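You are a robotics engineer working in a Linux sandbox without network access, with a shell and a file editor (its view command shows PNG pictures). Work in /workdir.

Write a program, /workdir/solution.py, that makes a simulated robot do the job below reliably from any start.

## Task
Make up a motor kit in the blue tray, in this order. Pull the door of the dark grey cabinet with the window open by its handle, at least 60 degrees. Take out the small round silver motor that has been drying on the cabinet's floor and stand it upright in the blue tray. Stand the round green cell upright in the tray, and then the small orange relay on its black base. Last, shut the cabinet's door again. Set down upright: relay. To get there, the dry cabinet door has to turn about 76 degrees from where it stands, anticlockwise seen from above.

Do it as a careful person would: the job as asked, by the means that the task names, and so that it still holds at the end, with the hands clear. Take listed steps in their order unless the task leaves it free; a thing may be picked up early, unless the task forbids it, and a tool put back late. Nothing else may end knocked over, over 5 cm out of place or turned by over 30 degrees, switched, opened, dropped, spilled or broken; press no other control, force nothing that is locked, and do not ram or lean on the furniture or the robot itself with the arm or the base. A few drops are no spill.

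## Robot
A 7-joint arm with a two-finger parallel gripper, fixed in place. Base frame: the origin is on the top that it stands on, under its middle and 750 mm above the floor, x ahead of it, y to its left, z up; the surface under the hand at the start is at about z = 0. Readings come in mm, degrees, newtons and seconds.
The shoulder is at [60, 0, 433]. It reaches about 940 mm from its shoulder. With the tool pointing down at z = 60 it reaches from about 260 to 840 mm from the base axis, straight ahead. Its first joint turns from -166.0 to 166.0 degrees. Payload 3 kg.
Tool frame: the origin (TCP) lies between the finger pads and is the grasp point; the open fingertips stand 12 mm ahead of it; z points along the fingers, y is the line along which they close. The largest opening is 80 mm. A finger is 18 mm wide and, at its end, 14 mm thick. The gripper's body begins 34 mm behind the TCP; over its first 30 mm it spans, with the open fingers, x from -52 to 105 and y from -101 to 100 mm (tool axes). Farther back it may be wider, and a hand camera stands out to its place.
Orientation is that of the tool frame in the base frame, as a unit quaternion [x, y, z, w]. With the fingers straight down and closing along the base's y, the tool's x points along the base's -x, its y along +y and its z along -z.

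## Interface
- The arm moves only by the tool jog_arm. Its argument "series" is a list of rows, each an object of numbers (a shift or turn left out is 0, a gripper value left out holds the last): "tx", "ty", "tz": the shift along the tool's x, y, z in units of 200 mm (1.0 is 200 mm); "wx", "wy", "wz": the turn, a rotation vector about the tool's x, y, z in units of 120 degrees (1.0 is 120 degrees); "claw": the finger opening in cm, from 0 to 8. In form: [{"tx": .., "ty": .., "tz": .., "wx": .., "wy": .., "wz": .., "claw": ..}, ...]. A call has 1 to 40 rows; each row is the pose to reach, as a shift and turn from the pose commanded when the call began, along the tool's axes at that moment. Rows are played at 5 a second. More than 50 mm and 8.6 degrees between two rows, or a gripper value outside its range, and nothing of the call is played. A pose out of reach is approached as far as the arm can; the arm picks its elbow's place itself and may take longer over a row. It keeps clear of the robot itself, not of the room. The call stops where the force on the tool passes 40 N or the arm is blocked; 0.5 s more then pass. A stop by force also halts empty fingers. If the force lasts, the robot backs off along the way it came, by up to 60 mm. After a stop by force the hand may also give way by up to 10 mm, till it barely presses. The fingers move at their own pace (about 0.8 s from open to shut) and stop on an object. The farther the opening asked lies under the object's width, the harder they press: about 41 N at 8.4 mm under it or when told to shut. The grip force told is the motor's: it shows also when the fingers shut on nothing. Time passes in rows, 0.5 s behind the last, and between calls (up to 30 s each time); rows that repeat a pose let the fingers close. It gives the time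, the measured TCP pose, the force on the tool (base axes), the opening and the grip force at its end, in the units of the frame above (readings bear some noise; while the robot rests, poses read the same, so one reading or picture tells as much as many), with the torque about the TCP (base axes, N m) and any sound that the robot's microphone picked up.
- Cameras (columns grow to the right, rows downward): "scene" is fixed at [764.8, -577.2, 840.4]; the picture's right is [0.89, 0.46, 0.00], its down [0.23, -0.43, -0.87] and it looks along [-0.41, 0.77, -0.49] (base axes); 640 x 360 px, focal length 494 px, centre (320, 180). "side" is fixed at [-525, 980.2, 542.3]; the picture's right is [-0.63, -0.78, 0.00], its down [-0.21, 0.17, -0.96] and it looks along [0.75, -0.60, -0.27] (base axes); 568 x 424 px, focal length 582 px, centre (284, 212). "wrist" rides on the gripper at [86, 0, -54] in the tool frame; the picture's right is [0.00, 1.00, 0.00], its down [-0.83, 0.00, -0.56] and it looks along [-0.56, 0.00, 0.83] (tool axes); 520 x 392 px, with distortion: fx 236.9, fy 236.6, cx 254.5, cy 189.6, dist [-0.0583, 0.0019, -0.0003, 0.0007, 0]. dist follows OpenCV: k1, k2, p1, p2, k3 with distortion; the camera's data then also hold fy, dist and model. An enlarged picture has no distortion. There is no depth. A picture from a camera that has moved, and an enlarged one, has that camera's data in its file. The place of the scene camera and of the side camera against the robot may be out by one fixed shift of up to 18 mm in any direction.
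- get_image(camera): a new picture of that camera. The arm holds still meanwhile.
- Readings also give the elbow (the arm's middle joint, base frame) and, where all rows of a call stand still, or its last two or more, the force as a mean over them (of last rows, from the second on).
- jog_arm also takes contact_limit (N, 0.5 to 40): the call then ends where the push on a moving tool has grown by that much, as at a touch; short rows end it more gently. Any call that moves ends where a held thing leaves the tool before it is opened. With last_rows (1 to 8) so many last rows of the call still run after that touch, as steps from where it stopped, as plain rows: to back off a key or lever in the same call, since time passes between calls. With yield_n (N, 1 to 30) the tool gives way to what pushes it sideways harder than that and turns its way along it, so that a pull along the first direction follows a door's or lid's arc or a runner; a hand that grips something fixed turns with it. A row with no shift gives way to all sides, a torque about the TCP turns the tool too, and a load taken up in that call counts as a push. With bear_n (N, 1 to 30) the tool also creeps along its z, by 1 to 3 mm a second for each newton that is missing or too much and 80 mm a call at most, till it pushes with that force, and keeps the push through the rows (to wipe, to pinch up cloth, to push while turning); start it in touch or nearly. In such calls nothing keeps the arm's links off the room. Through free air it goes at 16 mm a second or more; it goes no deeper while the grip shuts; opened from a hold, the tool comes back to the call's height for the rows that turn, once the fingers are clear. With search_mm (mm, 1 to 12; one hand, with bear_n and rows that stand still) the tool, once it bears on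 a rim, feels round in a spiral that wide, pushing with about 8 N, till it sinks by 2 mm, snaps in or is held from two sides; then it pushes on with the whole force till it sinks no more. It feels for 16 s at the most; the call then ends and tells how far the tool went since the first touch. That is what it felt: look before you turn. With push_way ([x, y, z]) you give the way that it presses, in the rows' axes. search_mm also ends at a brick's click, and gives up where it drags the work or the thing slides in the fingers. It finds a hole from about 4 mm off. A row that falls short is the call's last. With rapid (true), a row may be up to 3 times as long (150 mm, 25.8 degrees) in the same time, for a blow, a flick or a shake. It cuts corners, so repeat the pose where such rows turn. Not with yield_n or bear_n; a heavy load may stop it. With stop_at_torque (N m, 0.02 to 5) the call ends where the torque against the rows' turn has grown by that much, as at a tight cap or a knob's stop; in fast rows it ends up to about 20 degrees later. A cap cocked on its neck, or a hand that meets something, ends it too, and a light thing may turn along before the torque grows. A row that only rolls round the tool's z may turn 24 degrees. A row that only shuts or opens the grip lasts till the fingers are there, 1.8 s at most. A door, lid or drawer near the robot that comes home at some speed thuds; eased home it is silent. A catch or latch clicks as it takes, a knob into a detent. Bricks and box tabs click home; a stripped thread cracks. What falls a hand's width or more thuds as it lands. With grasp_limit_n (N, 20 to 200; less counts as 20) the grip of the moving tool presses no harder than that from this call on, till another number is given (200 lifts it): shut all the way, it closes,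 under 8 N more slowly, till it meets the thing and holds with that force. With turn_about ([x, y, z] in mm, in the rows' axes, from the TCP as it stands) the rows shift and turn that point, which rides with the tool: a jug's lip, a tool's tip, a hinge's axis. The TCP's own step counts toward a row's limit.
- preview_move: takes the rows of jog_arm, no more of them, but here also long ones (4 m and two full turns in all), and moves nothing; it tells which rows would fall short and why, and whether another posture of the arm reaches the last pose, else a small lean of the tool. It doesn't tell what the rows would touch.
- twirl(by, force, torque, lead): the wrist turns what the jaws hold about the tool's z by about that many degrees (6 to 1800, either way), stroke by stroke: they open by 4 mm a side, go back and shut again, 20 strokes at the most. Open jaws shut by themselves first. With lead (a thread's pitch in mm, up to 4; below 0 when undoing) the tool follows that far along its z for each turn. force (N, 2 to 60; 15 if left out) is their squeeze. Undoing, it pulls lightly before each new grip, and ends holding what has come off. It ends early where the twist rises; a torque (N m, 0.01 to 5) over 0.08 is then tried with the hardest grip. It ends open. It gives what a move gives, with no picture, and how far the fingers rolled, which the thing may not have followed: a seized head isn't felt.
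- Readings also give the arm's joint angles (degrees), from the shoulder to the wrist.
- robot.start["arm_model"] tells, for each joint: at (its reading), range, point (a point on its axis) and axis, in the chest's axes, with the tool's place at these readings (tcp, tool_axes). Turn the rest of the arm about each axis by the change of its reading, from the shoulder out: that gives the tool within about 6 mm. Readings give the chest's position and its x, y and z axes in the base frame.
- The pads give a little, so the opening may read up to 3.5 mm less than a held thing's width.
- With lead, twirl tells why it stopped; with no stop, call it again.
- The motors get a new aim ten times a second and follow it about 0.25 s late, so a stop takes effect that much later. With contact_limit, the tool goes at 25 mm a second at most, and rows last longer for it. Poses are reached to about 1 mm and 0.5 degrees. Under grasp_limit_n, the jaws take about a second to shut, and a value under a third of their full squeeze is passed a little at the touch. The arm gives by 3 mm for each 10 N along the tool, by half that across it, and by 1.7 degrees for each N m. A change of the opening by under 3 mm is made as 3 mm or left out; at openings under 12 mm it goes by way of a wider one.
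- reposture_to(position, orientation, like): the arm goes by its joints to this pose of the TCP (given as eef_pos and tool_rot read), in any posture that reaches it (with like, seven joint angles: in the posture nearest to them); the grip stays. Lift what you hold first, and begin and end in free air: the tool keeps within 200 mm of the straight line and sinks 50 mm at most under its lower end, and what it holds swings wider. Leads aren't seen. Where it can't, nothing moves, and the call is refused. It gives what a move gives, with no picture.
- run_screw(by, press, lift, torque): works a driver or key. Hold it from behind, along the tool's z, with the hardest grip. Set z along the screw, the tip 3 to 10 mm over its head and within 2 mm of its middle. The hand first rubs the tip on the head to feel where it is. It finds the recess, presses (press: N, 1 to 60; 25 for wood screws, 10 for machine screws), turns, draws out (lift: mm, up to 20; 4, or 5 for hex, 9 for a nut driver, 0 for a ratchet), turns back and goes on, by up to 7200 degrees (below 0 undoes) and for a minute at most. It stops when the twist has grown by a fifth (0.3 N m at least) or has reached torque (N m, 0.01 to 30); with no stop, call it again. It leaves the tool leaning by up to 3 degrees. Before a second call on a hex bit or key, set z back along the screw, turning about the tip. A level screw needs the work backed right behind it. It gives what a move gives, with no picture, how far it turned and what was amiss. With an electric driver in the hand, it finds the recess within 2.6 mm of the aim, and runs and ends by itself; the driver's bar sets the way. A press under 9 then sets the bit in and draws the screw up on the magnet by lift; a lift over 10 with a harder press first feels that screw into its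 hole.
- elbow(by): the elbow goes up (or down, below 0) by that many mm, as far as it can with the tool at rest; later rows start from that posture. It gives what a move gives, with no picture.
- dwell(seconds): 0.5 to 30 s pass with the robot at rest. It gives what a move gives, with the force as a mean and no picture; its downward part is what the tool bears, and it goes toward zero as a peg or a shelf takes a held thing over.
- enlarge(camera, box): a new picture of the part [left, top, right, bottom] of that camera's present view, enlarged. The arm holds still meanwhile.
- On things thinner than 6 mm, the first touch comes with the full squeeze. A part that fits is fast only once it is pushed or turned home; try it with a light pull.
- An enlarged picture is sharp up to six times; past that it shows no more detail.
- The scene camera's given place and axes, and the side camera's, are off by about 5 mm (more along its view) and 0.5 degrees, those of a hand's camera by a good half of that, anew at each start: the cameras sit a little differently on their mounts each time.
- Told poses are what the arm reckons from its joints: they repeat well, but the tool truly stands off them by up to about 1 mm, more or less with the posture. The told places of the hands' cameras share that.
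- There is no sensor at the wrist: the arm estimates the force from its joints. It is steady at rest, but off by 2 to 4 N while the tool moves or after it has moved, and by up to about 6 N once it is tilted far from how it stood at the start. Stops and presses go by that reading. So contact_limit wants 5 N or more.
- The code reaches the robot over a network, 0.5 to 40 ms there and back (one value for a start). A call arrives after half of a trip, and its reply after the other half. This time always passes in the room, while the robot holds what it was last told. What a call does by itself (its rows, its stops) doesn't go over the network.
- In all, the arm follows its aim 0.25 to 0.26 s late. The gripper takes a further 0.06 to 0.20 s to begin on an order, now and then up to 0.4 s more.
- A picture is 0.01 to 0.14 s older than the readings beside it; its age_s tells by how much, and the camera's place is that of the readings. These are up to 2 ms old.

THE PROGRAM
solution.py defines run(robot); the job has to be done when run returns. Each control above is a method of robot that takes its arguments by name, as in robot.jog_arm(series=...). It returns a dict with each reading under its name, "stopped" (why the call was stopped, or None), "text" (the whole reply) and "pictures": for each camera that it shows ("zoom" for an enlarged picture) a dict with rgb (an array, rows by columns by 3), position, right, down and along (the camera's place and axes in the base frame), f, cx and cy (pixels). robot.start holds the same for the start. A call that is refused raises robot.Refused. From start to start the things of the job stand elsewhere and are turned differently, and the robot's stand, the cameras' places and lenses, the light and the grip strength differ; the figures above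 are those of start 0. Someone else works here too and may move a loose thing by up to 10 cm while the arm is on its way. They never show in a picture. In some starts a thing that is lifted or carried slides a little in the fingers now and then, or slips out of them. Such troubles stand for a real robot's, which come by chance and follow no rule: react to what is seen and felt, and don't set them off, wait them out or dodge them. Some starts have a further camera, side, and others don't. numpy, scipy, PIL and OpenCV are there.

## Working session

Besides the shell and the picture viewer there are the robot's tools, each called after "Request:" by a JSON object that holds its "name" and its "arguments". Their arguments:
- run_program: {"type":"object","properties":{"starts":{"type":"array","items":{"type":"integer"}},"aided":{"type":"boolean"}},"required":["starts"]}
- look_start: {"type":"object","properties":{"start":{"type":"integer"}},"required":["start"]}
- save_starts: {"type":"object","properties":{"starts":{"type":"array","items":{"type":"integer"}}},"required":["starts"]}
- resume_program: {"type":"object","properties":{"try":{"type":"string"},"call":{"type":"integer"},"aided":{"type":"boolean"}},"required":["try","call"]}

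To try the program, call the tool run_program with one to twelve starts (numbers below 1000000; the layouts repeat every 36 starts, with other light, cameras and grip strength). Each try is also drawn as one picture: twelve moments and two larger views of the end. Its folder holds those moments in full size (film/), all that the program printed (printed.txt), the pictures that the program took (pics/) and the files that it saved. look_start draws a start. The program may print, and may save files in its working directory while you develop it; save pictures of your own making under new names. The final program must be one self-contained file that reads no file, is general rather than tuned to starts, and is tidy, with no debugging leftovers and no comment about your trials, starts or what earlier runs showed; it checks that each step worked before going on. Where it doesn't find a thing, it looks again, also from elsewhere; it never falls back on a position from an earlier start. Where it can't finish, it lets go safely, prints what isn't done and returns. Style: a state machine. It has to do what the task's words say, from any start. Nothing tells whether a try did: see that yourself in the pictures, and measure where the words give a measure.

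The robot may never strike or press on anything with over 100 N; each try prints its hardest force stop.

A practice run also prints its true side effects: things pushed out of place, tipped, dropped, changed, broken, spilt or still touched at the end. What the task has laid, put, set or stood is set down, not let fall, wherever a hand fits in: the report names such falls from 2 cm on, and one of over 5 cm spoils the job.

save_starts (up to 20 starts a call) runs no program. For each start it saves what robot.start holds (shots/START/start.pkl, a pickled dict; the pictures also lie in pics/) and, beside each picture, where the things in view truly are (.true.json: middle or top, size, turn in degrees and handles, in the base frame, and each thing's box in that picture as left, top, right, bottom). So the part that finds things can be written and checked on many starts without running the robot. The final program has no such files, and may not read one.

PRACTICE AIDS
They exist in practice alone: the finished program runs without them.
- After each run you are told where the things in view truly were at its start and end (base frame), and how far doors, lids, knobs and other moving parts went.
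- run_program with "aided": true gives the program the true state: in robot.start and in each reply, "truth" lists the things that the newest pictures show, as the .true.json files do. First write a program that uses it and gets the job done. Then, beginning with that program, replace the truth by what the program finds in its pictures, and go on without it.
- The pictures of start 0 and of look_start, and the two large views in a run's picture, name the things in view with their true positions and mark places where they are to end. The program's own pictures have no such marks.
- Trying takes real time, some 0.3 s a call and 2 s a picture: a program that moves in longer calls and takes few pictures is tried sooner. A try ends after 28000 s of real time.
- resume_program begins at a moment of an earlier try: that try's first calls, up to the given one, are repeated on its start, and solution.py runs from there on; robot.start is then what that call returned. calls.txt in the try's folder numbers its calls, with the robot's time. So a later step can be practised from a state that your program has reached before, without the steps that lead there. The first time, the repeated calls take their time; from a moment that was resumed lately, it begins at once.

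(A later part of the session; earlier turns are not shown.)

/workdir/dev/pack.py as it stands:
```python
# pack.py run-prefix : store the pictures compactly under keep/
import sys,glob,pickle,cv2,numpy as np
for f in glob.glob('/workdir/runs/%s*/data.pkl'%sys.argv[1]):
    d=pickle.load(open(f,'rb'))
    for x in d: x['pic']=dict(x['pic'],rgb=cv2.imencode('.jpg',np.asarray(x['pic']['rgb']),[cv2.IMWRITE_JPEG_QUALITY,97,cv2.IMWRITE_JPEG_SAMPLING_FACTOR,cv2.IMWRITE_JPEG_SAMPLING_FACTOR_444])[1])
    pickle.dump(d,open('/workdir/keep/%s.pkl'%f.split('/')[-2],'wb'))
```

Request:
{"name": "run_program", "arguments": {"starts": [17,19,20,22,25,26,29,30,32,33,34,35], "aided": true}}

```text
start 17: the program ran to its end; ended at 406 s after 173 calls; force stops 0; side effects: none; picture: runs/018_start17/film.png
truly, at the start (base frame, mm): dry cabinet door middle [515.0, -575.0, 250.0], turned to 0.0 degrees (shut 0.0, open 92.0); damp motor middle [573.0, -573.0, 125.0], turned 135.0 degrees; blue board tray top [378.0, -373.0, 3.0], turned -103.0 degrees; cell with a tab middle [154.0, -506.0, 25.0], turned -66.0 degrees; open relay middle [212.0, -177.0, 13.0], turned 130.0 degrees; hot air wand middle [53.0, -689.0, 225.0], turned 135.0 degrees
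truly, at the end (base frame, mm): dry cabinet door middle [515.0, -575.0, 250.0], turned to 0.0 degrees (shut 0.0, open 92.0); damp motor middle [384.0, -349.0, 28.0], turned 125.0 degrees; blue board tray top [378.0, -373.0, 3.0], turned -103.0 degrees; cell with a tab middle [407.0, -381.0, 28.0], turned 88.0 degrees; open relay middle [343.0, -389.0, 16.0], turned -177.0 degrees; blue board tray middle [378.0, -373.0, 15.0], turned -103.0 degrees; salvage board middle [262.0, -488.0, 7.0], turned 135.0 degrees; amplifier board middle [339.0, -566.0, 7.0], turned 135.0 degrees; power resistor middle [187.0, -413.0, 5.0], turned 131.0 degrees; dry cabinet power switch middle [614.0, -480.0, 45.0], turned to -7.0 degrees (shut -7.0, open 7.0); washed board middle [191.0, -559.0, 1.0], turned 135.0 degrees; sleeved cell pack middle [276.0, -643.0, 10.0], turned 135.0 degrees; test jig clamp lid middle [47.0, -377.0, 55.0], turned to -0.0 degrees (shut 0.0, open 100.0); test jig middle [42.0, -382.0, 20.0], turned 135.0 degrees; dry cabinet middle [619.0, -682.0, 200.0], turned -135.0 degrees; hot air station heat knob middle [105.0, -640.0, 60.0], turned to 0.0 degrees (shut 0.0, open 120.0)
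truly, parts that move: dry cabinet door turns from 0 (shut) to 92 (open) degrees: 0 at the start, 0 to 76.3 on the way, 0 at the end; dry cabinet power switch turns from -7 (shut) to 7 (open) degrees: -7 at the start, -7 to -7 on the way, -7 at the end; test jig clamp lid turns from 0 (shut) to 100 (open) degrees: -0 at the start, -0 to -0 on the way, -0 at the end; hot air station heat knob turns from 0 (shut) to 120 (open) degrees: 0 at the start, 0 to 0 on the way, 0 at the end; power supply power switch turns from -7 (shut) to 7 (open) degrees: -7 at the start, -7 to -7 on the way, -7 at the end; power supply voltage knob turns from 0 (shut) to 180 (open) degrees: 0 at the start, 0 to 0 on the way, 0 at the end; hot air station power switch turns from -7 (shut) to 7 (open) degrees: -7 at the start, -7 to -7 on the way, -7 at the end; soldering station heat knob turns from 0 (shut) to 120 (open) degrees: 0 at the start, 0 to 0 on the way, 0 at the end
pick: the jaws shut to 0 mm, not to 16 mm
The kit stands in the tray and the door is shut.

start 19: the program ran to its end; ended at 401 s after 203 calls; force stops 0; side effects: none; picture: runs/018_start19/film.png
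truly, at the start (base frame, mm): dry cabinet door middle [515.0, -575.0, 250.0], turned to 0.0 degrees (shut 0.0, open 92.0); damp motor middle [573.0, -573.0, 125.0], turned 135.0 degrees; blue board tray top [528.0, -418.0, 3.0], turned 155.0 degrees; cell with a tab middle [301.0, -289.0, 25.0], turned 16.0 degrees; open relay middle [180.0, -216.0, 13.0], turned -99.0 degrees; hot air wand middle [53.0, -689.0, 225.0], turned 135.0 degrees; test jig clamp lid middle [47.0, -377.0, 55.0], turned to -0.0 degrees (shut 0.0, open 100.0)
truly, at the end (base frame, mm): dry cabinet door middle [515.0, -575.0, 250.0], turned to 0.0 degrees (shut 0.0, open 92.0); damp motor middle [520.0, -382.0, 28.0], turned 22.0 degrees; blue board tray top [529.0, -418.0, 3.0], turned 155.0 degrees; cell with a tab middle [493.0, -437.0, 28.0], turned -54.0 degrees; open relay middle [550.0, -429.0, 16.0], turned -25.0 degrees; blue board tray middle [529.0, -418.0, 15.0], turned 155.0 degrees; dry cabinet power switch middle [614.0, -480.0, 45.0], turned to -7.0 degrees (shut -7.0, open 7.0); amplifier board middle [339.0, -566.0, 7.0], turned 135.0 degrees; dry cabinet middle [619.0, -682.0, 200.0], turned -135.0 degrees; salvage board middle [262.0, -488.0, 7.0], turned 135.0 degrees; power resistor middle [187.0, -413.0, 5.0], turned 131.0 degrees; sleeved cell pack middle [276.0, -643.0, 10.0], turned 135.0 degrees; wire spool middle [583.0, -760.0, 307.0], turned -135.0 degrees; washed board middle [191.0, -559.0, 1.0], turned 135.0 degrees
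truly, parts that move: dry cabinet door turns from 0 (shut) to 92 (open) degrees: 0 at the start, 0 to 76.8 on the way, 0 at the end; test jig clamp lid turns from 0 (shut) to 100 (open) degrees: -0 at the start, -0 to -0 on the way, -0 at the end; dry cabinet power switch turns from -7 (shut) to 7 (open) degrees: -7 at the start, -7 to -7 on the way, -7 at the end; hot air station heat knob turns from 0 (shut) to 120 (open) degrees: 0 at the start, 0 to 0 on the way, 0 at the end; power supply power switch turns from -7 (shut) to 7 (open) degrees: -7 at the start, -7 to -7 on the way, -7 at the end; power supply voltage knob turns from 0 (shut) to 180 (open) degrees: 0 at the start, 0 to 0 on the way, 0 at the end; hot air station power switch turns from -7 (shut) to 7 (open) degrees: -7 at the start, -7 to -7 on the way, -7 at the end; soldering station heat knob turns from 0 (shut) to 120 (open) degrees: 0 at the start, 0 to 0 on the way, 0 at the end
pick: the motor is no longer where it was
The kit stands in the tray and the door is shut.

start 20: the program ran to its end; ended at 274 s after 114 calls; force stops 0; side effects: none; picture: runs/018_start20/film.png
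truly, at the start (base frame, mm): dry cabinet door middle [515.0, -575.0, 250.0], turned to 0.0 degrees (shut 0.0, open 92.0); damp motor middle [573.0, -573.0, 125.0], turned 135.0 degrees; blue board tray top [469.0, -395.0, 3.0], turned -55.0 degrees; cell with a tab middle [210.0, -245.0, 25.0], turned 161.0 degrees; open relay middle [319.0, -435.0, 13.0], turned -100.0 degrees; hot air wand middle [53.0, -689.0, 225.0], turned 135.0 degrees; test jig clamp lid middle [47.0, -377.0, 55.0], turned to -0.0 degrees (shut 0.0, open 100.0); hot air wand lead middle [-2.0, -658.0, 119.0]; black meter probe middle [-225.0, -411.0, 170.0], turned 136.0 degrees; test jig middle [42.0, -382.0, 20.0], turned 135.0 degrees; power supply voltage knob middle [-77.0, -458.0, 52.0], turned to 0.0 degrees (shut 0.0, open 180.0); power supply power switch middle [-33.0, -509.0, 40.0], turned to -7.0 degrees (shut -7.0, open 7.0)
truly, at the end (base frame, mm): dry cabinet door middle [515.0, -575.0, 250.0], turned to 0.0 degrees (shut 0.0, open 92.0); damp motor middle [481.0, -413.0, 28.0], turned 159.0 degrees; blue board tray top [469.0, -396.0, 3.0], turned -55.0 degrees; cell with a tab middle [431.0, -395.0, 28.0], turned 65.0 degrees; open relay middle [481.0, -359.0, 16.0], turned -129.0 degrees; blue board tray middle [469.0, -396.0, 15.0], turned -55.0 degrees; dry cabinet power switch middle [614.0, -480.0, 45.0], turned to -7.0 degrees (shut -7.0, open 7.0); amplifier board middle [339.0, -566.0, 7.0], turned 135.0 degrees; salvage board middle [262.0, -488.0, 7.0], turned 135.0 degrees; dry cabinet middle [619.0, -682.0, 200.0], turned -135.0 degrees; power resistor middle [187.0, -413.0, 5.0], turned 131.0 degrees; sleeved cell pack middle [276.0, -643.0, 10.0],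 turned 135.0 degrees; washed board middle [191.0, -559.0, 1.0], turned 135.0 degrees
truly, parts that move: dry cabinet door turns from 0 (shut) to 92 (open) degrees: 0 at the start, 0 to 76.1 on the way, 0 at the end; test jig clamp lid turns from 0 (shut) to 100 (open) degrees: -0 at the start, -0 to -0 on the way, -0 at the end; power supply voltage knob turns from 0 (shut) to 180 (open) degrees: 0 at the start, 0 to 0 on the way, 0 at the end; power supply power switch turns from -7 (shut) to 7 (open) degrees: -7 at the start, -7 to -7 on the way, -7 at the end; dry cabinet power switch turns from -7 (shut) to 7 (open) degrees: -7 at the start, -7 to -7 on the way, -7 at the end; hot air station heat knob turns from 0 (shut) to 120 (open) degrees: 0 at the start, 0 to 0 on the way, 0 at the end; hot air station power switch turns from -7 (shut) to 7 (open) degrees: -7 at the start, -7 to -7 on the way, -7 at the end; soldering station heat knob turns from 0 (shut) to 120 (open) degrees: 0 at the start, 0 to 0 on the way, 0 at the end
The kit stands in the tray and the door is shut.

start 22: the program ran to its end; ended at 397 s after 209 calls; force stops 0; side effects: none; picture: runs/018_start22/film.png
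truly, at the start (base frame, mm): dry cabinet door middle [771.0, -42.0, 250.0], turned to 0.0 degrees (shut 0.0, open 92.0); damp motor middle [810.0, 0.0, 125.0], turned 180.0 degrees; blue board tray top [665.0, 72.0, 3.0], turned -57.0 degrees; cell with a tab middle [307.0, 78.0, 25.0], turned -93.0 degrees; open relay middle [378.0, -68.0, 13.0], turned -99.0 degrees
truly, at the end (base frame, mm): dry cabinet door middle [771.0, -42.0, 250.0], turned to 0.0 degrees (shut 0.0, open 92.0); damp motor middle [631.0, 72.0, 28.0], turned 176.0 degrees; blue board tray top [665.0, 72.0, 3.0], turned -57.0 degrees; cell with a tab middle [679.0, 52.0, 28.0], turned 5.0 degrees; open relay middle [678.0, 106.0, 16.0], turned -146.0 degrees; blue board tray middle [665.0, 72.0, 15.0], turned -57.0 degrees; dry cabinet power switch middle [773.0, 95.0, 45.0], turned to -7.0 degrees (shut -7.0, open 7.0); amplifier board middle [640.0, -160.0, 7.0], turned 180.0 degrees; dry cabinet middle [920.0, -45.0, 200.0], turned -90.0 degrees; salvage board middle [530.0, -160.0, 7.0], turned 180.0 degrees; power resistor middle [425.0, -160.0, 5.0], turned 176.0 degrees; sleeved cell pack middle [650.0, -260.0, 10.0], turned 180.0 degrees; washed board middle [530.0, -260.0, 1.0], turned 180.0 degrees; wire spool middle [950.0, -125.0, 307.0], turned -90.0 degrees
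truly, parts that move: dry cabinet door turns from 0 (shut) to 92 (open) degrees: 0 at the start, 0 to 76.2 on the way, 0 at the end; dry cabinet power switch turns from -7 (shut) to 7 (open) degrees: -7 at the start, -7 to -7 on the way, -7 at the end; hot air station heat knob turns from 0 (shut) to 120 (open) degrees: 0 at the start, 0 to 0 on the way, 0 at the end; test jig clamp lid turns from 0 (shut) to 100 (open) degrees: -0 at the start, -0 to -0 on the way, -0 at the end; power supply power switch turns from -7 (shut) to 7 (open) degrees: -7 at the start, -7 to -7 on the way, -7 at the end; power supply voltage knob turns from 0 (shut) to 180 (open) degrees: 0 at the start, 0 to 0 on the way, 0 at the end; hot air station power switch turns from -7 (shut) to 7 (open) degrees: -7 at the start, -7 to -7 on the way, -7 at the end; soldering station heat knob turns from 0 (shut) to 120 (open) degrees: 0 at the start, 0 to 0 on the way, 0 at the end
pick: the motor is no longer where it was
The kit stands in the tray and the door is shut.

start 25: the program ran to its end; ended at 301 s after 130 calls; force stops 0; side effects: none; picture: runs/018_start25/film.png
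truly, at the start (base frame, mm): dry cabinet door middle [771.0, -42.0, 250.0], turned to 0.0 degrees (shut 0.0, open 92.0); damp motor middle [810.0, 0.0, 125.0], turned 180.0 degrees; blue board tray top [629.0, -28.0, 3.0], turned 87.0 degrees; cell with a tab middle [282.0, 20.0, 25.0], turned 29.0 degrees; open relay middle [286.0, 69.0, 13.0], turned -71.0 degrees
truly, at the end (base frame, mm): dry cabinet door middle [771.0, -42.0, 250.0], turned to 0.0 degrees (shut 0.0, open 92.0); damp motor middle [600.0, -6.0, 28.0], turned 157.0 degrees; blue board tray top [629.0, -28.0, 3.0], turned 87.0 degrees; cell with a tab middle [631.0, 18.0, 28.0], turned 162.0 degrees; open relay middle [629.0, -53.0, 16.0], turned -62.0 degrees; blue board tray middle [629.0, -28.0, 15.0], turned 87.0 degrees; dry cabinet power switch middle [773.0, 95.0, 45.0], turned to -7.0 degrees (shut -7.0, open 7.0); amplifier board middle [640.0, -160.0, 7.0], turned 180.0 degrees; salvage board middle [530.0, -160.0, 7.0], turned 180.0 degrees; dry cabinet middle [920.0, -45.0, 200.0], turned -90.0 degrees; sleeved cell pack middle [650.0, -260.0, 10.0], turned 180.0 degrees; power resistor middle [425.0, -160.0, 5.0], turned 176.0 degrees; washed board middle [530.0, -260.0, 1.0], turned 180.0 degrees; wire spool middle [950.0, -125.0, 307.0], turned -90.0 degrees; hot air station power switch middle [607.0, -384.0, 40.0], turned to -7.0 degrees (shut -7.0, open 7.0); hot air station heat knob middle [527.0, -379.0, 60.0], turned to 0.0 degrees (shut 0.0, open 120.0)
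truly, parts that move: dry cabinet door turns from 0 (shut) to 92 (open) degrees: 0 at the start, 0 to 76.2 on the way, 0 at the end; dry cabinet power switch turns from -7 (shut) to 7 (open) degrees: -7 at the start, -7 to -7 on the way, -7 at the end; hot air station heat knob turns from 0 (shut) to 120 (open) degrees: 0 at the start, 0 to 0 on the way, 0 at the end; test jig clamp lid turns from 0 (shut) to 100 (open) degrees: -0 at the start, -0 to -0 on the way, -0 at the end; power supply power switch turns from -7 (shut) to 7 (open) degrees: -7 at the start, -7 to -7 on the way, -7 at the end; power supply voltage knob turns from 0 (shut) to 180 (open) degrees: 0 at the start, 0 to 0 on the way, 0 at the end; hot air station power switch turns from -7 (shut) to 7 (open) degrees: -7 at the start, -7 to -7 on the way, -7 at the end; soldering station heat knob turns from 0 (shut) to 120 (open) degrees: 0 at the start, 0 to 0 on the way, 0 at the end
The kit stands in the tray and the door is shut.

start 26: the program ran to its end; ended at 286 s after 127 calls; force stops 0; side effects: none; picture: runs/018_start26/film.png
truly, at the start (base frame, mm): dry cabinet door middle [574.0, 516.0, 250.0], turned to 0.0 degrees (shut 0.0, open 92.0); damp motor middle [573.0, 573.0, 125.0], turned -135.0 degrees; blue board tray top [393.0, 451.0, 3.0], turned -44.0 degrees; cell with a tab middle [280.0, 218.0, 25.0], turned 92.0 degrees; open relay middle [217.0, 327.0, 13.0], turned 118.0 degrees
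truly, at the end (base frame, mm): dry cabinet door middle [574.0, 516.0, 250.0], turned to 0.0 degrees (shut 0.0, open 92.0); damp motor middle [408.0, 436.0, 28.0], turned -179.0 degrees; blue board tray top [393.0, 452.0, 3.0], turned -44.0 degrees; cell with a tab middle [355.0, 446.0, 28.0], turned -156.0 degrees; open relay middle [397.0, 490.0, 16.0], turned 61.0 degrees; blue board tray middle [393.0, 452.0, 15.0], turned -44.0 degrees; dry cabinet power switch middle [479.0, 614.0, 45.0], turned to -7.0 degrees (shut -7.0, open 7.0); amplifier board middle [566.0, 340.0, 7.0], turned -135.0 degrees; salvage board middle [488.0, 262.0, 7.0], turned -135.0 degrees; power resistor middle [413.0, 187.0, 5.0], turned -139.0 degrees; dry cabinet middle [682.0, 619.0, 200.0], turned -45.0 degrees; sleeved cell pack middle [643.0, 276.0, 10.0], turned -135.0 degrees; circuit board middle [654.0, 690.0, 285.0], turned -45.0 degrees; washed board middle [559.0, 191.0, 1.0], turned -135.0 degrees; wire spool middle [760.0, 584.0, 307.0], turned -45.0 degrees; test jig clamp lid middle [377.0, 47.0, 55.0], turned to -0.0 degrees (shut 0.0, open 100.0)
truly, parts that move: dry cabinet door turns from 0 (shut) to 92 (open) degrees: 0 at the start, 0 to 75.8 on the way, 0 at the end; dry cabinet power switch turns from -7 (shut) to 7 (open) degrees: -7 at the start, -7 to -7 on the way, -7 at the end; hot air station heat knob turns from 0 (shut) to 120 (open) degrees: 0 at the start, 0 to 0 on the way, 0 at the end; test jig clamp lid turns from 0 (shut) to 100 (open) degrees: -0 at the start, -0 to -0 on the way, -0 at the end; power supply power switch turns from -7 (shut) to 7 (open) degrees: -7 at the start, -7 to -7 on the way, -7 at the end; power supply voltage knob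 turns from 0 (shut) to 180 (open) degrees: 0 at the start, 0 to 0 on the way, 0 at the end; hot air station power switch turns from -7 (shut) to 7 (open) degrees: -7 at the start, -7 to -7 on the way, -7 at the end; soldering station power switch turns from -7 (shut) to 7 (open) degrees: -7 at the start, -7 to -7 on the way, -7 at the end
The kit stands in the tray and the door is shut.

start 29: the program ran to its end; ended at 543 s after 214 calls; force stops 0; side effects: none; picture: runs/018_start29/film.png
truly, at the start (base frame, mm): dry cabinet door middle [575.0, 515.0, 250.0], turned to 0.0 degrees (shut 0.0, open 92.0); damp motor middle [573.0, 573.0, 125.0], turned -135.0 degrees; blue board tray top [429.0, 541.0, 3.0], turned 147.0 degrees; cell with a tab middle [345.0, 464.0, 25.0], turned 161.0 degrees; open relay middle [258.0, 169.0, 13.0], turned 54.0 degrees
truly, at the end (base frame, mm): dry cabinet door middle [575.0, 515.0, 250.0], turned to 0.0 degrees (shut 0.0, open 92.0); damp motor middle [449.0, 530.0, 28.0], turned -138.0 degrees; blue board tray top [429.0, 541.0, 3.0], turned 147.0 degrees; cell with a tab middle [412.0, 515.0, 28.0], turned 132.0 degrees; open relay middle [389.0, 566.0, 16.0], turned -18.0 degrees; blue board tray middle [429.0, 541.0, 15.0], turned 147.0 degrees; dry cabinet power switch middle [480.0, 614.0, 45.0], turned to -7.0 degrees (shut -7.0, open 7.0); amplifier board middle [566.0, 339.0, 7.0], turned -135.0 degrees; dry cabinet middle [682.0, 619.0, 200.0], turned -45.0 degrees; circuit board middle [654.0, 689.0, 285.0], turned -45.0 degrees; salvage board middle [488.0, 262.0, 7.0], turned -135.0 degrees; sleeved cell pack middle [643.0, 276.0, 10.0], turned -135.0 degrees; power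 resistor middle [413.0, 187.0, 5.0], turned -139.0 degrees; washed board middle [559.0, 191.0, 1.0], turned -135.0 degrees
truly, parts that move: dry cabinet door turns from 0 (shut) to 92 (open) degrees: 0 at the start, 0 to 76.7 on the way, 0 at the end; dry cabinet power switch turns from -7 (shut) to 7 (open) degrees: -7 at the start, -7 to -7 on the way, -7 at the end; hot air station heat knob turns from 0 (shut) to 120 (open) degrees: 0 at the start, 0 to 0 on the way, 0 at the end; test jig clamp lid turns from 0 (shut) to 100 (open) degrees: -0 at the start, -0 to -0 on the way, -0 at the end; soldering station power switch turns from -7 (shut) to 7 (open) degrees: -7 at the start, -7 to -7 on the way, -7 at the end; hot air station power switch turns from -7 (shut) to 7 (open) degrees: -7 at the start, -7 to -7 on the way, -7 at the end
pick: the relay is no longer where it was
carry: what the jaws held has slipped
carry: what the jaws held has slipped
carry: what the jaws held has slipped
The kit stands in the tray and the door is shut.

start 30: the program ran to its end; ended at 281 s after 125 calls; force stops 0; side effects: none; picture: runs/018_start30/film.png
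truly, at the start (base frame, mm): dry cabinet door middle [574.0, 516.0, 250.0], turned to 0.0 degrees (shut 0.0, open 92.0); damp motor middle [573.0, 573.0, 125.0], turned -135.0 degrees; blue board tray top [477.0, 457.0, 3.0], turned -72.0 degrees; cell with a tab middle [256.0, 274.0, 25.0], turned -53.0 degrees; open relay middle [375.0, 335.0, 13.0], turned 133.0 degrees; hot air wand middle [689.0, 53.0, 225.0], turned -135.0 degrees; power resistor middle [413.0, 187.0, 5.0], turned -139.0 degrees; salvage board middle [488.0, 262.0, 7.0], turned -135.0 degrees; test jig clamp lid middle [377.0, 47.0, 55.0], turned to -0.0 degrees (shut 0.0, open 100.0)
truly, at the end (base frame, mm): dry cabinet door middle [574.0, 516.0, 250.0], turned to 0.0 degrees (shut 0.0, open 92.0); damp motor middle [444.0, 467.0, 28.0], turned -178.0 degrees; blue board tray top [477.0, 457.0, 3.0], turned -72.0 degrees; cell with a tab middle [484.0, 434.0, 28.0], turned -59.0 degrees; open relay middle [499.0, 487.0, 16.0], turned -149.0 degrees; blue board tray middle [477.0, 457.0, 15.0], turned -72.0 degrees; dry cabinet power switch middle [479.0, 614.0, 45.0], turned to -7.0 degrees (shut -7.0, open 7.0); amplifier board middle [566.0, 340.0, 7.0], turned -135.0 degrees; salvage board middle [488.0, 262.0, 7.0], turned -135.0 degrees; sleeved cell pack middle [643.0, 276.0, 10.0], turned -135.0 degrees; dry cabinet middle [682.0, 619.0, 200.0], turned -45.0 degrees; power resistor middle [413.0, 187.0, 5.0], turned -139.0 degrees; washed board middle [559.0, 191.0, 1.0], turned -135.0 degrees; hot air station power switch middle [700.0, 158.0, 40.0], turned to -7.0 degrees (shut -7.0, open 7.0); hot air station heat knob middle [640.0, 105.0, 60.0], turned to 0.0 degrees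 (shut 0.0, open 120.0); soldering station heat knob middle [828.0, 293.0, 60.0], turned to 0.0 degrees (shut 0.0, open 120.0)
truly, parts that move: dry cabinet door turns from 0 (shut) to 92 (open) degrees: 0 at the start, 0 to 76.2 on the way, 0 at the end; test jig clamp lid turns from 0 (shut) to 100 (open) degrees: -0 at the start, -0 to -0 on the way, -0 at the end; dry cabinet power switch turns from -7 (shut) to 7 (open) degrees: -7 at the start, -7 to -7 on the way, -7 at the end; hot air station heat knob turns from 0 (shut) to 120 (open) degrees: 0 at the start, 0 to 0 on the way, 0 at the end; power supply power switch turns from -7 (shut) to 7 (open) degrees: -7 at the start, -7 to -7 on the way, -7 at the end; power supply voltage knob turns from 0 (shut) to 180 (open) degrees: 0 at the start, 0 to 0 on the way, 0 at the end; hot air station power switch turns from -7 (shut) to 7 (open) degrees: -7 at the start, -7 to -7 on the way, -7 at the end; soldering station power switch turns from -7 (shut) to 7 (open) degrees: -7 at the start, -7 to -7 on the way, -7 at the end
The kit stands in the tray and the door is shut.

start 32: the program ran to its end; ended at 334 s after 153 calls; force stops 0; side effects: none; picture: runs/018_start32/film.png
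truly, at the start (base frame, mm): dry cabinet door middle [574.0, 516.0, 250.0], turned to 0.0 degrees (shut 0.0, open 92.0); damp motor middle [573.0, 573.0, 125.0], turned -135.0 degrees; blue board tray top [491.0, 426.0, 3.0], turned -131.0 degrees; cell with a tab middle [265.0, 351.0, 25.0], turned 113.0 degrees; open relay middle [194.0, 292.0, 13.0], turned 74.0 degrees
truly, at the end (base frame, mm): dry cabinet door middle [574.0, 516.0, 250.0], turned to 0.0 degrees (shut 0.0, open 92.0); damp motor middle [453.0, 423.0, 28.0], turned 111.0 degrees; blue board tray top [491.0, 426.0, 3.0], turned -131.0 degrees; cell with a tab middle [504.0, 442.0, 28.0], turned -11.0 degrees; open relay middle [497.0, 389.0, 16.0], turned 124.0 degrees; blue board tray middle [491.0, 426.0, 15.0], turned -131.0 degrees; amplifier board middle [566.0, 340.0, 7.0], turned -135.0 degrees; salvage board middle [488.0, 262.0, 7.0], turned -135.0 degrees; dry cabinet power switch middle [479.0, 614.0, 45.0], turned to -7.0 degrees (shut -7.0, open 7.0); sleeved cell pack middle [643.0, 276.0, 10.0], turned -135.0 degrees; power resistor middle [413.0, 187.0, 5.0], turned -139.0 degrees; washed board middle [559.0, 191.0, 1.0], turned -135.0 degrees; dry cabinet middle [682.0, 619.0, 200.0], turned -45.0 degrees; wire spool middle [760.0, 584.0, 307.0], turned -45.0 degrees; hot air station power switch middle [700.0, 158.0, 40.0], turned to -7.0 degrees (shut -7.0, open 7.0); hot air station heat knob middle [640.0, 105.0, 60.0], turned to 0.0 degrees (shut 0.0, open 120.0)
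truly, parts that move: dry cabinet door turns from 0 (shut) to 92 (open) degrees: 0 at the start, 0 to 75.8 on the way, 0 at the end; dry cabinet power switch turns from -7 (shut) to 7 (open) degrees: -7 at the start, -7 to -7 on the way, -7 at the end; hot air station heat knob turns from 0 (shut) to 120 (open) degrees: 0 at the start, 0 to 0 on the way, 0 at the end; test jig clamp lid turns from 0 (shut) to 100 (open) degrees: -0 at the start, -0 to -0 on the way, -0 at the end; hot air station power switch turns from -7 (shut) to 7 (open) degrees: -7 at the start, -7 to -7 on the way, -7 at the end; power supply power switch turns from -7 (shut) to 7 (open) degrees: -7 at the start, -7 to -7 on the way, -7 at the end; power supply voltage knob turns from 0 (shut) to 180 (open) degrees: 0 at the start, 0 to 0 on the way, 0 at the end; soldering station heat knob turns from 0 (shut) to 120 (open) degrees: 0 at the start, 0 to 0 on the way, 0 at the end
pick: the motor is no longer where it was
The kit stands in the tray and the door is shut.

start 33: the program ran to its end; ended at 345 s after 154 calls; force stops 0; side effects: none; picture: runs/018_start33/film.png
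truly, at the start (base frame, mm): dry cabinet door middle [721.0, -42.0, 250.0], turned to 0.0 degrees (shut 0.0, open 92.0); damp motor middle [760.0, 0.0, 125.0], turned 180.0 degrees; blue board tray top [510.0, 56.0, 3.0], turned 177.0 degrees; cell with a tab middle [496.0, -95.0, 25.0], turned -174.0 degrees; open relay middle [245.0, 93.0, 13.0], turned 107.0 degrees
truly, at the end (base frame, mm): dry cabinet door middle [721.0, -42.0, 250.0], turned to 0.0 degrees (shut 0.0, open 92.0); damp motor middle [573.0, 52.0, 28.0], turned 107.0 degrees; blue board tray top [551.0, 50.0, 3.0], turned 176.0 degrees; cell with a tab middle [527.0, 84.0, 28.0], turned -126.0 degrees; open relay middle [522.0, 24.0, 16.0], turned 31.0 degrees; blue board tray middle [551.0, 50.0, 15.0], turned 176.0 degrees; dry cabinet power switch middle [723.0, 95.0, 45.0], turned to -7.0 degrees (shut -7.0, open 7.0); amplifier board middle [590.0, -160.0, 7.0], turned 180.0 degrees; salvage board middle [480.0, -160.0, 7.0], turned 180.0 degrees; dry cabinet middle [870.0, -45.0, 200.0], turned -90.0 degrees; power resistor middle [375.0, -160.0, 5.0], turned 176.0 degrees; sleeved cell pack middle [600.0, -260.0, 10.0], turned 180.0 degrees; circuit board middle [900.0, 25.0, 285.0], turned -90.0 degrees; washed board middle [480.0, -260.0, 1.0], turned 180.0 degrees; wire spool middle [900.0, -125.0, 307.0], turned -90.0 degrees; test jig clamp lid middle [250.0, -233.0, 55.0], turned to -0.0 degrees (shut 0.0, open 100.0)
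truly, parts that move: dry cabinet door turns from 0 (shut) to 92 (open) degrees: 0 at the start, 0 to 76.3 on the way, 0 at the end; dry cabinet power switch turns from -7 (shut) to 7 (open) degrees: -7 at the start, -7 to -7 on the way, -7 at the end; hot air station heat knob turns from 0 (shut) to 120 (open) degrees: 0 at the start, 0 to 0 on the way, 0 at the end; test jig clamp lid turns from 0 (shut) to 100 (open) degrees: -0 at the start, -0 to -0 on the way, -0 at the end; power supply power switch turns from -7 (shut) to 7 (open) degrees: -7 at the start, -7 to -7 on the way, -7 at the end; hot air station power switch turns from -7 (shut) to 7 (open) degrees: -7 at the start, -7 to -7 on the way, -7 at the end; soldering station heat knob turns from 0 (shut) to 120 (open) degrees: 0 at the start, 0 to 0 on the way, 0 at the end; soldering station power switch turns from -7 (shut) to 7 (open) degrees: -7 at the start, -7 to -7 on the way, -7 at the end
pick: the jaws shut to 0 mm, not to 16 mm
The kit stands in the tray and the door is shut.

start 34: the program ran to its end; ended at 299 s after 127 calls; force stops 0; side effects: none; picture: runs/018_start34/film.png
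truly, at the start (base frame, mm): dry cabinet door middle [574.0, 516.0, 250.0], turned to 0.0 degrees (shut 0.0, open 92.0); damp motor middle [573.0, 573.0, 125.0], turned -135.0 degrees; blue board tray top [402.0, 467.0, 3.0], turned -55.0 degrees; cell with a tab middle [372.0, 156.0, 25.0], turned -8.0 degrees; open relay middle [203.0, 285.0, 13.0], turned 151.0 degrees; hot air wand middle [689.0, 53.0, 225.0], turned -135.0 degrees; hot air wand lead middle [658.0, -2.0, 119.0]; black meter probe middle [411.0, -225.0, 170.0], turned -134.0 degrees; hot air station heat knob middle [640.0, 105.0, 60.0], turned to 0.0 degrees (shut 0.0, open 120.0); power supply power switch middle [509.0, -33.0, 40.0], turned to -7.0 degrees (shut -7.0, open 7.0); power supply middle [527.0, -138.0, 65.0], turned -135.0 degrees; power supply voltage knob middle [458.0, -77.0, 52.0], turned to 0.0 degrees (shut 0.0, open 180.0); test jig clamp lid middle [377.0, 47.0, 55.0], turned to -0.0 degrees (shut 0.0, open 100.0); hot air station middle [725.0, 60.0, 100.0], turned -135.0 degrees; hot air station plug middle [797.0, -97.0, 125.0], turned -135.0 degrees; soldering iron middle [873.0, 234.0, 223.0], turned -135.0 degrees
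truly, at the end (base frame, mm): dry cabinet door middle [574.0, 516.0, 250.0], turned to 0.0 degrees (shut 0.0, open 92.0); damp motor middle [417.0, 449.0, 28.0], turned -164.0 degrees; blue board tray top [402.0, 467.0, 3.0], turned -55.0 degrees; cell with a tab middle [378.0, 452.0, 28.0], turned 61.0 degrees; open relay middle [413.0, 506.0, 16.0], turned -131.0 degrees; blue board tray middle [402.0, 467.0, 15.0], turned -55.0 degrees; dry cabinet power switch middle [479.0, 614.0, 45.0], turned to -7.0 degrees (shut -7.0, open 7.0); amplifier board middle [566.0, 340.0, 7.0], turned -135.0 degrees; salvage board middle [488.0, 262.0, 7.0], turned -135.0 degrees; dry cabinet middle [682.0, 619.0, 200.0], turned -45.0 degrees; power resistor middle [413.0, 187.0, 5.0], turned -139.0 degrees; circuit board middle [654.0, 690.0, 285.0], turned -45.0 degrees; sleeved cell pack middle [643.0, 276.0, 10.0], turned -135.0 degrees; washed board middle [559.0, 191.0, 1.0], turned -135.0 degrees; wire spool middle [760.0, 584.0, 307.0], turned -45.0 degrees
truly, parts that move: dry cabinet door turns from 0 (shut) to 92 (open) degrees: 0 at the start, 0 to 76.2 on the way, 0 at the end; hot air station heat knob turns from 0 (shut) to 120 (open) degrees: 0 at the start, 0 to 0 on the way, 0 at the end; power supply power switch turns from -7 (shut) to 7 (open) degrees: -7 at the start, -7 to -7 on the way, -7 at the end; power supply voltage knob turns from 0 (shut) to 180 (open) degrees: 0 at the start, 0 to 0 on the way, 0 at the end; test jig clamp lid turns from 0 (shut) to 100 (open) degrees: -0 at the start, -0 to -0 on the way, -0 at the end; dry cabinet power switch turns from -7 (shut) to 7 (open) degrees: -7 at the start, -7 to -7 on the way, -7 at the end;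 hot air station power switch turns from -7 (shut) to 7 (open) degrees: -7 at the start, -7 to -7 on the way, -7 at the end; soldering station heat knob turns from 0 (shut) to 120 (open) degrees: 0 at the start, 0 to 0 on the way, 0 at the end
The kit stands in the tray and the door is shut.

start 35: the program ran to its end; ended at 370 s after 150 calls; force stops 0; side effects: none; picture: runs/018_start35/film.png
truly, at the start (base frame, mm): dry cabinet door middle [671.0, -42.0, 250.0], turned to 0.0 degrees (shut 0.0, open 92.0); damp motor middle [710.0, 0.0, 125.0], turned 180.0 degrees; blue board tray top [564.0, -9.0, 3.0], turned 49.0 degrees; cell with a tab middle [356.0, -15.0, 25.0], turned 98.0 degrees; open relay middle [287.0, 84.0, 13.0], turned 107.0 degrees
truly, at the end (base frame, mm): dry cabinet door middle [671.0, -42.0, 250.0], turned to 0.0 degrees (shut 0.0, open 92.0); damp motor middle [582.0, 9.0, 28.0], turned 144.0 degrees; blue board tray top [564.0, -9.0, 3.0], turned 49.0 degrees; cell with a tab middle [542.0, 13.0, 28.0], turned 152.0 degrees; open relay middle [534.0, -42.0, 16.0], turned 63.0 degrees; blue board tray middle [564.0, -9.0, 15.0], turned 49.0 degrees; dry cabinet power switch middle [673.0, 95.0, 45.0], turned to -7.0 degrees (shut -7.0, open 7.0); amplifier board middle [540.0, -160.0, 7.0], turned 180.0 degrees; salvage board middle [430.0, -160.0, 7.0], turned 180.0 degrees; dry cabinet middle [820.0, -45.0, 200.0], turned -90.0 degrees; sleeved cell pack middle [550.0, -260.0, 10.0], turned 180.0 degrees; power resistor middle [325.0, -160.0, 5.0], turned 176.0 degrees; circuit board middle [850.0, 25.0, 285.0], turned -90.0 degrees; wire spool middle [850.0, -125.0, 307.0], turned -90.0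 degrees; soldering station heat knob middle [692.0, -379.0, 60.0], turned to 0.0 degrees (shut 0.0, open 120.0); brass wool pot middle [840.0, -270.0, 17.0], turned 180.0 degrees
truly, parts that move: dry cabinet door turns from 0 (shut) to 92 (open) degrees: 0 at the start, 0 to 76 on the way, 0 at the end; dry cabinet power switch turns from -7 (shut) to 7 (open) degrees: -7 at the start, -7 to -7 on the way, -7 at the end; hot air station heat knob turns from 0 (shut) to 120 (open) degrees: 0 at the start, 0 to 0 on the way, 0 at the end; soldering station heat knob turns from 0 (shut) to 120 (open) degrees: 0 at the start, 0 to 0 on the way, 0 at the end; hot air station power switch turns from -7 (shut) to 7 (open) degrees: -7 at the start, -7 to -7 on the way, -7 at the end; test jig clamp lid turns from 0 (shut) to 100 (open) degrees: -0 at the start, -0 to -0 on the way, -0 at the end; power supply power switch turns from -7 (shut) to 7 (open) degrees: -7 at the start, -7 to -7 on the way, -7 at the end; soldering station power switch turns from -7 (shut) to 7 (open) degrees: -7 at the start, -7 to -7 on the way, -7 at the end
carry: what the jaws held has slipped
carry: what the jaws held has slipped
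The kit stands in the tray and the door is shut.
```

```bash
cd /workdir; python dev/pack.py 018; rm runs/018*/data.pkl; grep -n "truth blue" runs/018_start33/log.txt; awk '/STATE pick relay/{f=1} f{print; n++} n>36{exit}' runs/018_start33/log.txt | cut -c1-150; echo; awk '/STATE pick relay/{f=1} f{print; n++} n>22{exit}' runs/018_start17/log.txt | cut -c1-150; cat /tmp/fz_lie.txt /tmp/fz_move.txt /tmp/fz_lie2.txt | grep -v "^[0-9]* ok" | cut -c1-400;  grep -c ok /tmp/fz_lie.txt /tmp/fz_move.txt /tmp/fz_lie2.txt
```

```text
167:   truth blue board tray [529.0, 53.0, 15.0] yaw 177.0 tilt 0 [0.0, 30.0]
172:   truth blue board tray [551.0, 50.0, 15.0] yaw 176.0 tilt 0 [0.0, 30.0]
STATE pick relay 
72 jog_ 194.1 [232.  127.2 159.1] [  48.   16.   12.  159.  137.  -19. -188.] F [-0.3, -0.8, 0.6] w 40.3 0.2   
73 repo 198.6 [248.9 103.  119.9] [  32.   19.   15.  160.  125.   -7. -108.] F [0.7, 0.1, -0.8] w 40.3 0.2   dq 5.2
74 repo 200.9 [252.4  84.9  88.4] [ 13.  24.  18. 160. 124.   3. -41.] F [0.1, 0.7, -1.3] w 40.3 0.0   dq 2.3
75 PIC 14
   fit_part relay 0.70 [245.7  95.    0. ] 107.0
76 jog_ 204.5 [245.5  94.6  19.4] [ 30.  39.   2. 151. 138.  13. -54.] F [-0.4, -0.3, 0.3] w 40.3 0.0   
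   truth open relay [169.0, 104.0, 13.0] yaw 114.0 tilt 0 [0.0, 26.0]
77 jog_ 205.8 [245.5  94.5  19.6] [ 30.  39.   2. 151. 137.  12. -53.] F [-1.1, -0.4, -0.3] w 0.0 26.3   
SETBACK the jaws shut to 0 mm, not to 16 mm
STATE recover relay 
78 jog_ 209.0 [252.2  86.4  78.9] [ 18.  26.  13. 159. 125.   5. -42.] F [-0.9, -1.3, -1.6] w 0.0 26.3   
STATE locate relay 
79 repo 211.2 [356.3 138.2 156. ] [  10.    8.   12.  160.   69.   25. -106.] F [-1.2, -1.2, -1.9] w 0.0 26.4   dq 1.1
80 repo 213.4 [351.1  77.7 233.8] [   2.  -10.   12.  162.   12.   45. -168.] F [-0.3, -0.8, -1.7] w 0.0 25.9   dq 1.2
81 PIC 15
   find_part relay 0.57 [167.8 103.4   0. ] 114.5; 0.49 [168.7 103.8   0. ] 293.5; 0.35 [164.9  97.8   0. ] 205.5
82 repo 223.1 [350.2 201.2 182.9] [  18.    4.   22.  161.   76.   12. -161.] F [0.2, -0.9, -0.5] w 0.0 26.3   dq 2.6
83 repo 225.3 [173.4 137.6 158.9] [  31.   18.   37.  160.  140.  -22. -154.] F [-0.8, 0.0, 0.7] w 0.0 26.5   dq 0.8
84 PIC 16
85 PICZ 17
   find_part relay 0.77 [168.6 105.5   0. ] 114.5; 0.66 [168.3 105.5   0. ] 293.5; 0.31 [173.9  92.6  15.3] 109.5 LYING95
STATE pick relay 
86 jog_ 229.5 [173.3 137.4 159. ] [  31.   18.   38.  160.  140.  -22. -154.] F [-0.6, 0.2, 0.5] w 50.5 0.1   
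87 repo 232.1 [186.6 142.2 170.1] [  18.   22.   42.  154.  148.  -29. -117.] F [-2.4, -0.1, 0.1] w 50.5 0.0   dq 2.8
88 repo 234.7 [196.  131.1 128.4] [  7.  35.  36. 147. 151. -29. -35.] F [-1.6, -0.2, 0.0] w 50.5 0.0   dq 2.7
89 repo 237.3 [204.  108.4  79.9] [ -1.  48.  28. 139. 157. -28.  42.] F [-0.9, -0.3, -0.4] w 50.5 0.1   dq 1.1
90 PIC 18
   fit_part relay 0.70 [169.1 104.3   0. ] 114.5
91 jog_ 240.4 [172.2 103.8  25.7] [  5.  56.  24. 139. 148. -20.  53.] F [-1.1, -0.5, -0.2] w 50.5 0.1   
92 jog_ 241.8 [172.1 103.9  25.8] [  5.  56.  24. 139. 148. -20.  53.] F [-0.9, -0.4, -0.3] w 27.0 36.0   
   truth open relay [169.0, 103.0, 13.0] yaw 114.0 tilt 0 [0.0, 26.0]
93 jog_ 242.5 [172.1 103.9  25.8] [  5.  56.  24. 139. 148. -20.  53.] F [-1.1, -0.7, -0.1] w 27.0 36.0   
STATE carry relay w26 [ 0.   0.  19.5] lean 30
94 repo 244.2 [211.1 107.   31.7] [  3.  50.  26. 141. 142. -16.  32.] F [-1.4, -0.1, -2.3] w 27.0 36.1   dq 4.3
   truth open relay [210.0, 108.0, 19.0] yaw 138.0 tilt 16 [2.0, 36.0]
95 repo 245.5 [249.9 110.3  41.2] [  1.  44.  28. 145. 128. -12.  19.] F [-1.0, 0.0, -2.2] w 27.0 36.3   dq 16.9

STATE pick relay 
93 jog_ 217.8 [ 209.8 -176.1  162.7] [ -35.   11.  -31.  161. -136.  -12.   81.] F [1.4, -1.6, -0.5] w 40.5 0.0   
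94 repo 222.7 [ 343.  -237.6  131.7] [-34.  20. -18. 154. -72.  -6.  74.] F [0.2, -1.5, -0.6] w 40.5 0.0   dq 2.1
95 repo 224.9 [ 331.  -280.9  118.1] [-24.  22. -19. 156.  -6.  -0.  76.] F [1.7, -1.1, -0.2] w 40.5 0.2   dq 2.5
96 repo 227.1 [ 260.5 -257.8  102.7] [-16.  24. -20. 158.  56.   5.  81.] F [1.3, -2.2, 0.2] w 40.5 0.0   dq 0.8
97 repo 229.4 [ 213.3 -177.9   89.1] [ -7.  27. -20. 160. 120.  10.  85.] F [2.7, -3.0, -0.4] w 40.5 0.1   dq 0.4
98 PIC 15
   fit_part relay 0.75 [ 212.8 -177.4    0. ] 130.5
99 jog_ 232.9 [ 212.2 -177.9   19.8] [ -4.  44. -21. 152. 131.  20.  77.] F [1.4, -1.8, 0.2] w 40.5 0.0   
   truth open relay [169.0, -132.0, 13.0] yaw 131.0 tilt 0 [0.0, 26.0]
100 jog_ 234.3 [ 212.3 -178.    19.7] [ -4.  44. -21. 152. 131.  20.  77.] F [1.4, -1.9, 0.1] w 0.0 22.5   
SETBACK the jaws shut to 0 mm, not to 16 mm
STATE recover relay 
101 jog_ 237.4 [ 212.2 -178.    79.9] [ -6.  29. -21. 159. 121.  12.  83.] F [0.6, -1.5, -2.9] w 0.0 22.9   
STATE locate relay 
102 repo 239.3 [ 220.  -162.8   99.7] [-28.  22.  -1. 158. 131.   2.  36.] F [1.3, -2.2, -1.5] w 0.0 22.7   dq 0.9
103 repo 241.1 [ 226.  -162.9  136.3] [-49.  16.  20. 159. 133.  -7.   0.] F [0.5, -0.5, -1.5] w 0.0 23.2   dq 8.6
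104 repo 242.9 [ 221.5 -169.1  181.3] [-75.  11.  42. 157. 146. -18. -51.] F [1.8, -0.9, -1.5] w 0.0 22.2   dq 4.9
105 PIC 16
   find_part relay 0.64 [ 168.5 -132.     0. ] 130.5; 0.49 [ 168.5 -131.6    0. ] 309.5; 0.34 [ 167.7 -137.7    0. ] 219.0
STATE pick relay 
106 jog_ 260.7 [ 221.5 -169.   181.1] [-75.  11.  42. 157. 146. -18. -51.] F [1.7, -1.0, -1.6] w 40.0 0.0   
107 repo 267.9 [ 306.1 -241.6  132.6] [-65.  17.  26. 154.  96.   6. -32.] F [-0.6, 0.3, -2.0] w 40.0 0.1   dq 3.0
64 FAIL 66s 104 hops 0/0 | door84 | m(27,24,29) 17 z48 | SLIP cell [-69. 200.  16.] 172 tray | r(16,20,0) 14 z49 | door0 {'roll: the cell is out of reach': 3, 'Not done: the cell does not stand in the tray.': 1}
/tmp/fz_lie.txt:36
/tmp/fz_move.txt:36
/tmp/fz_lie2.txt:35
```

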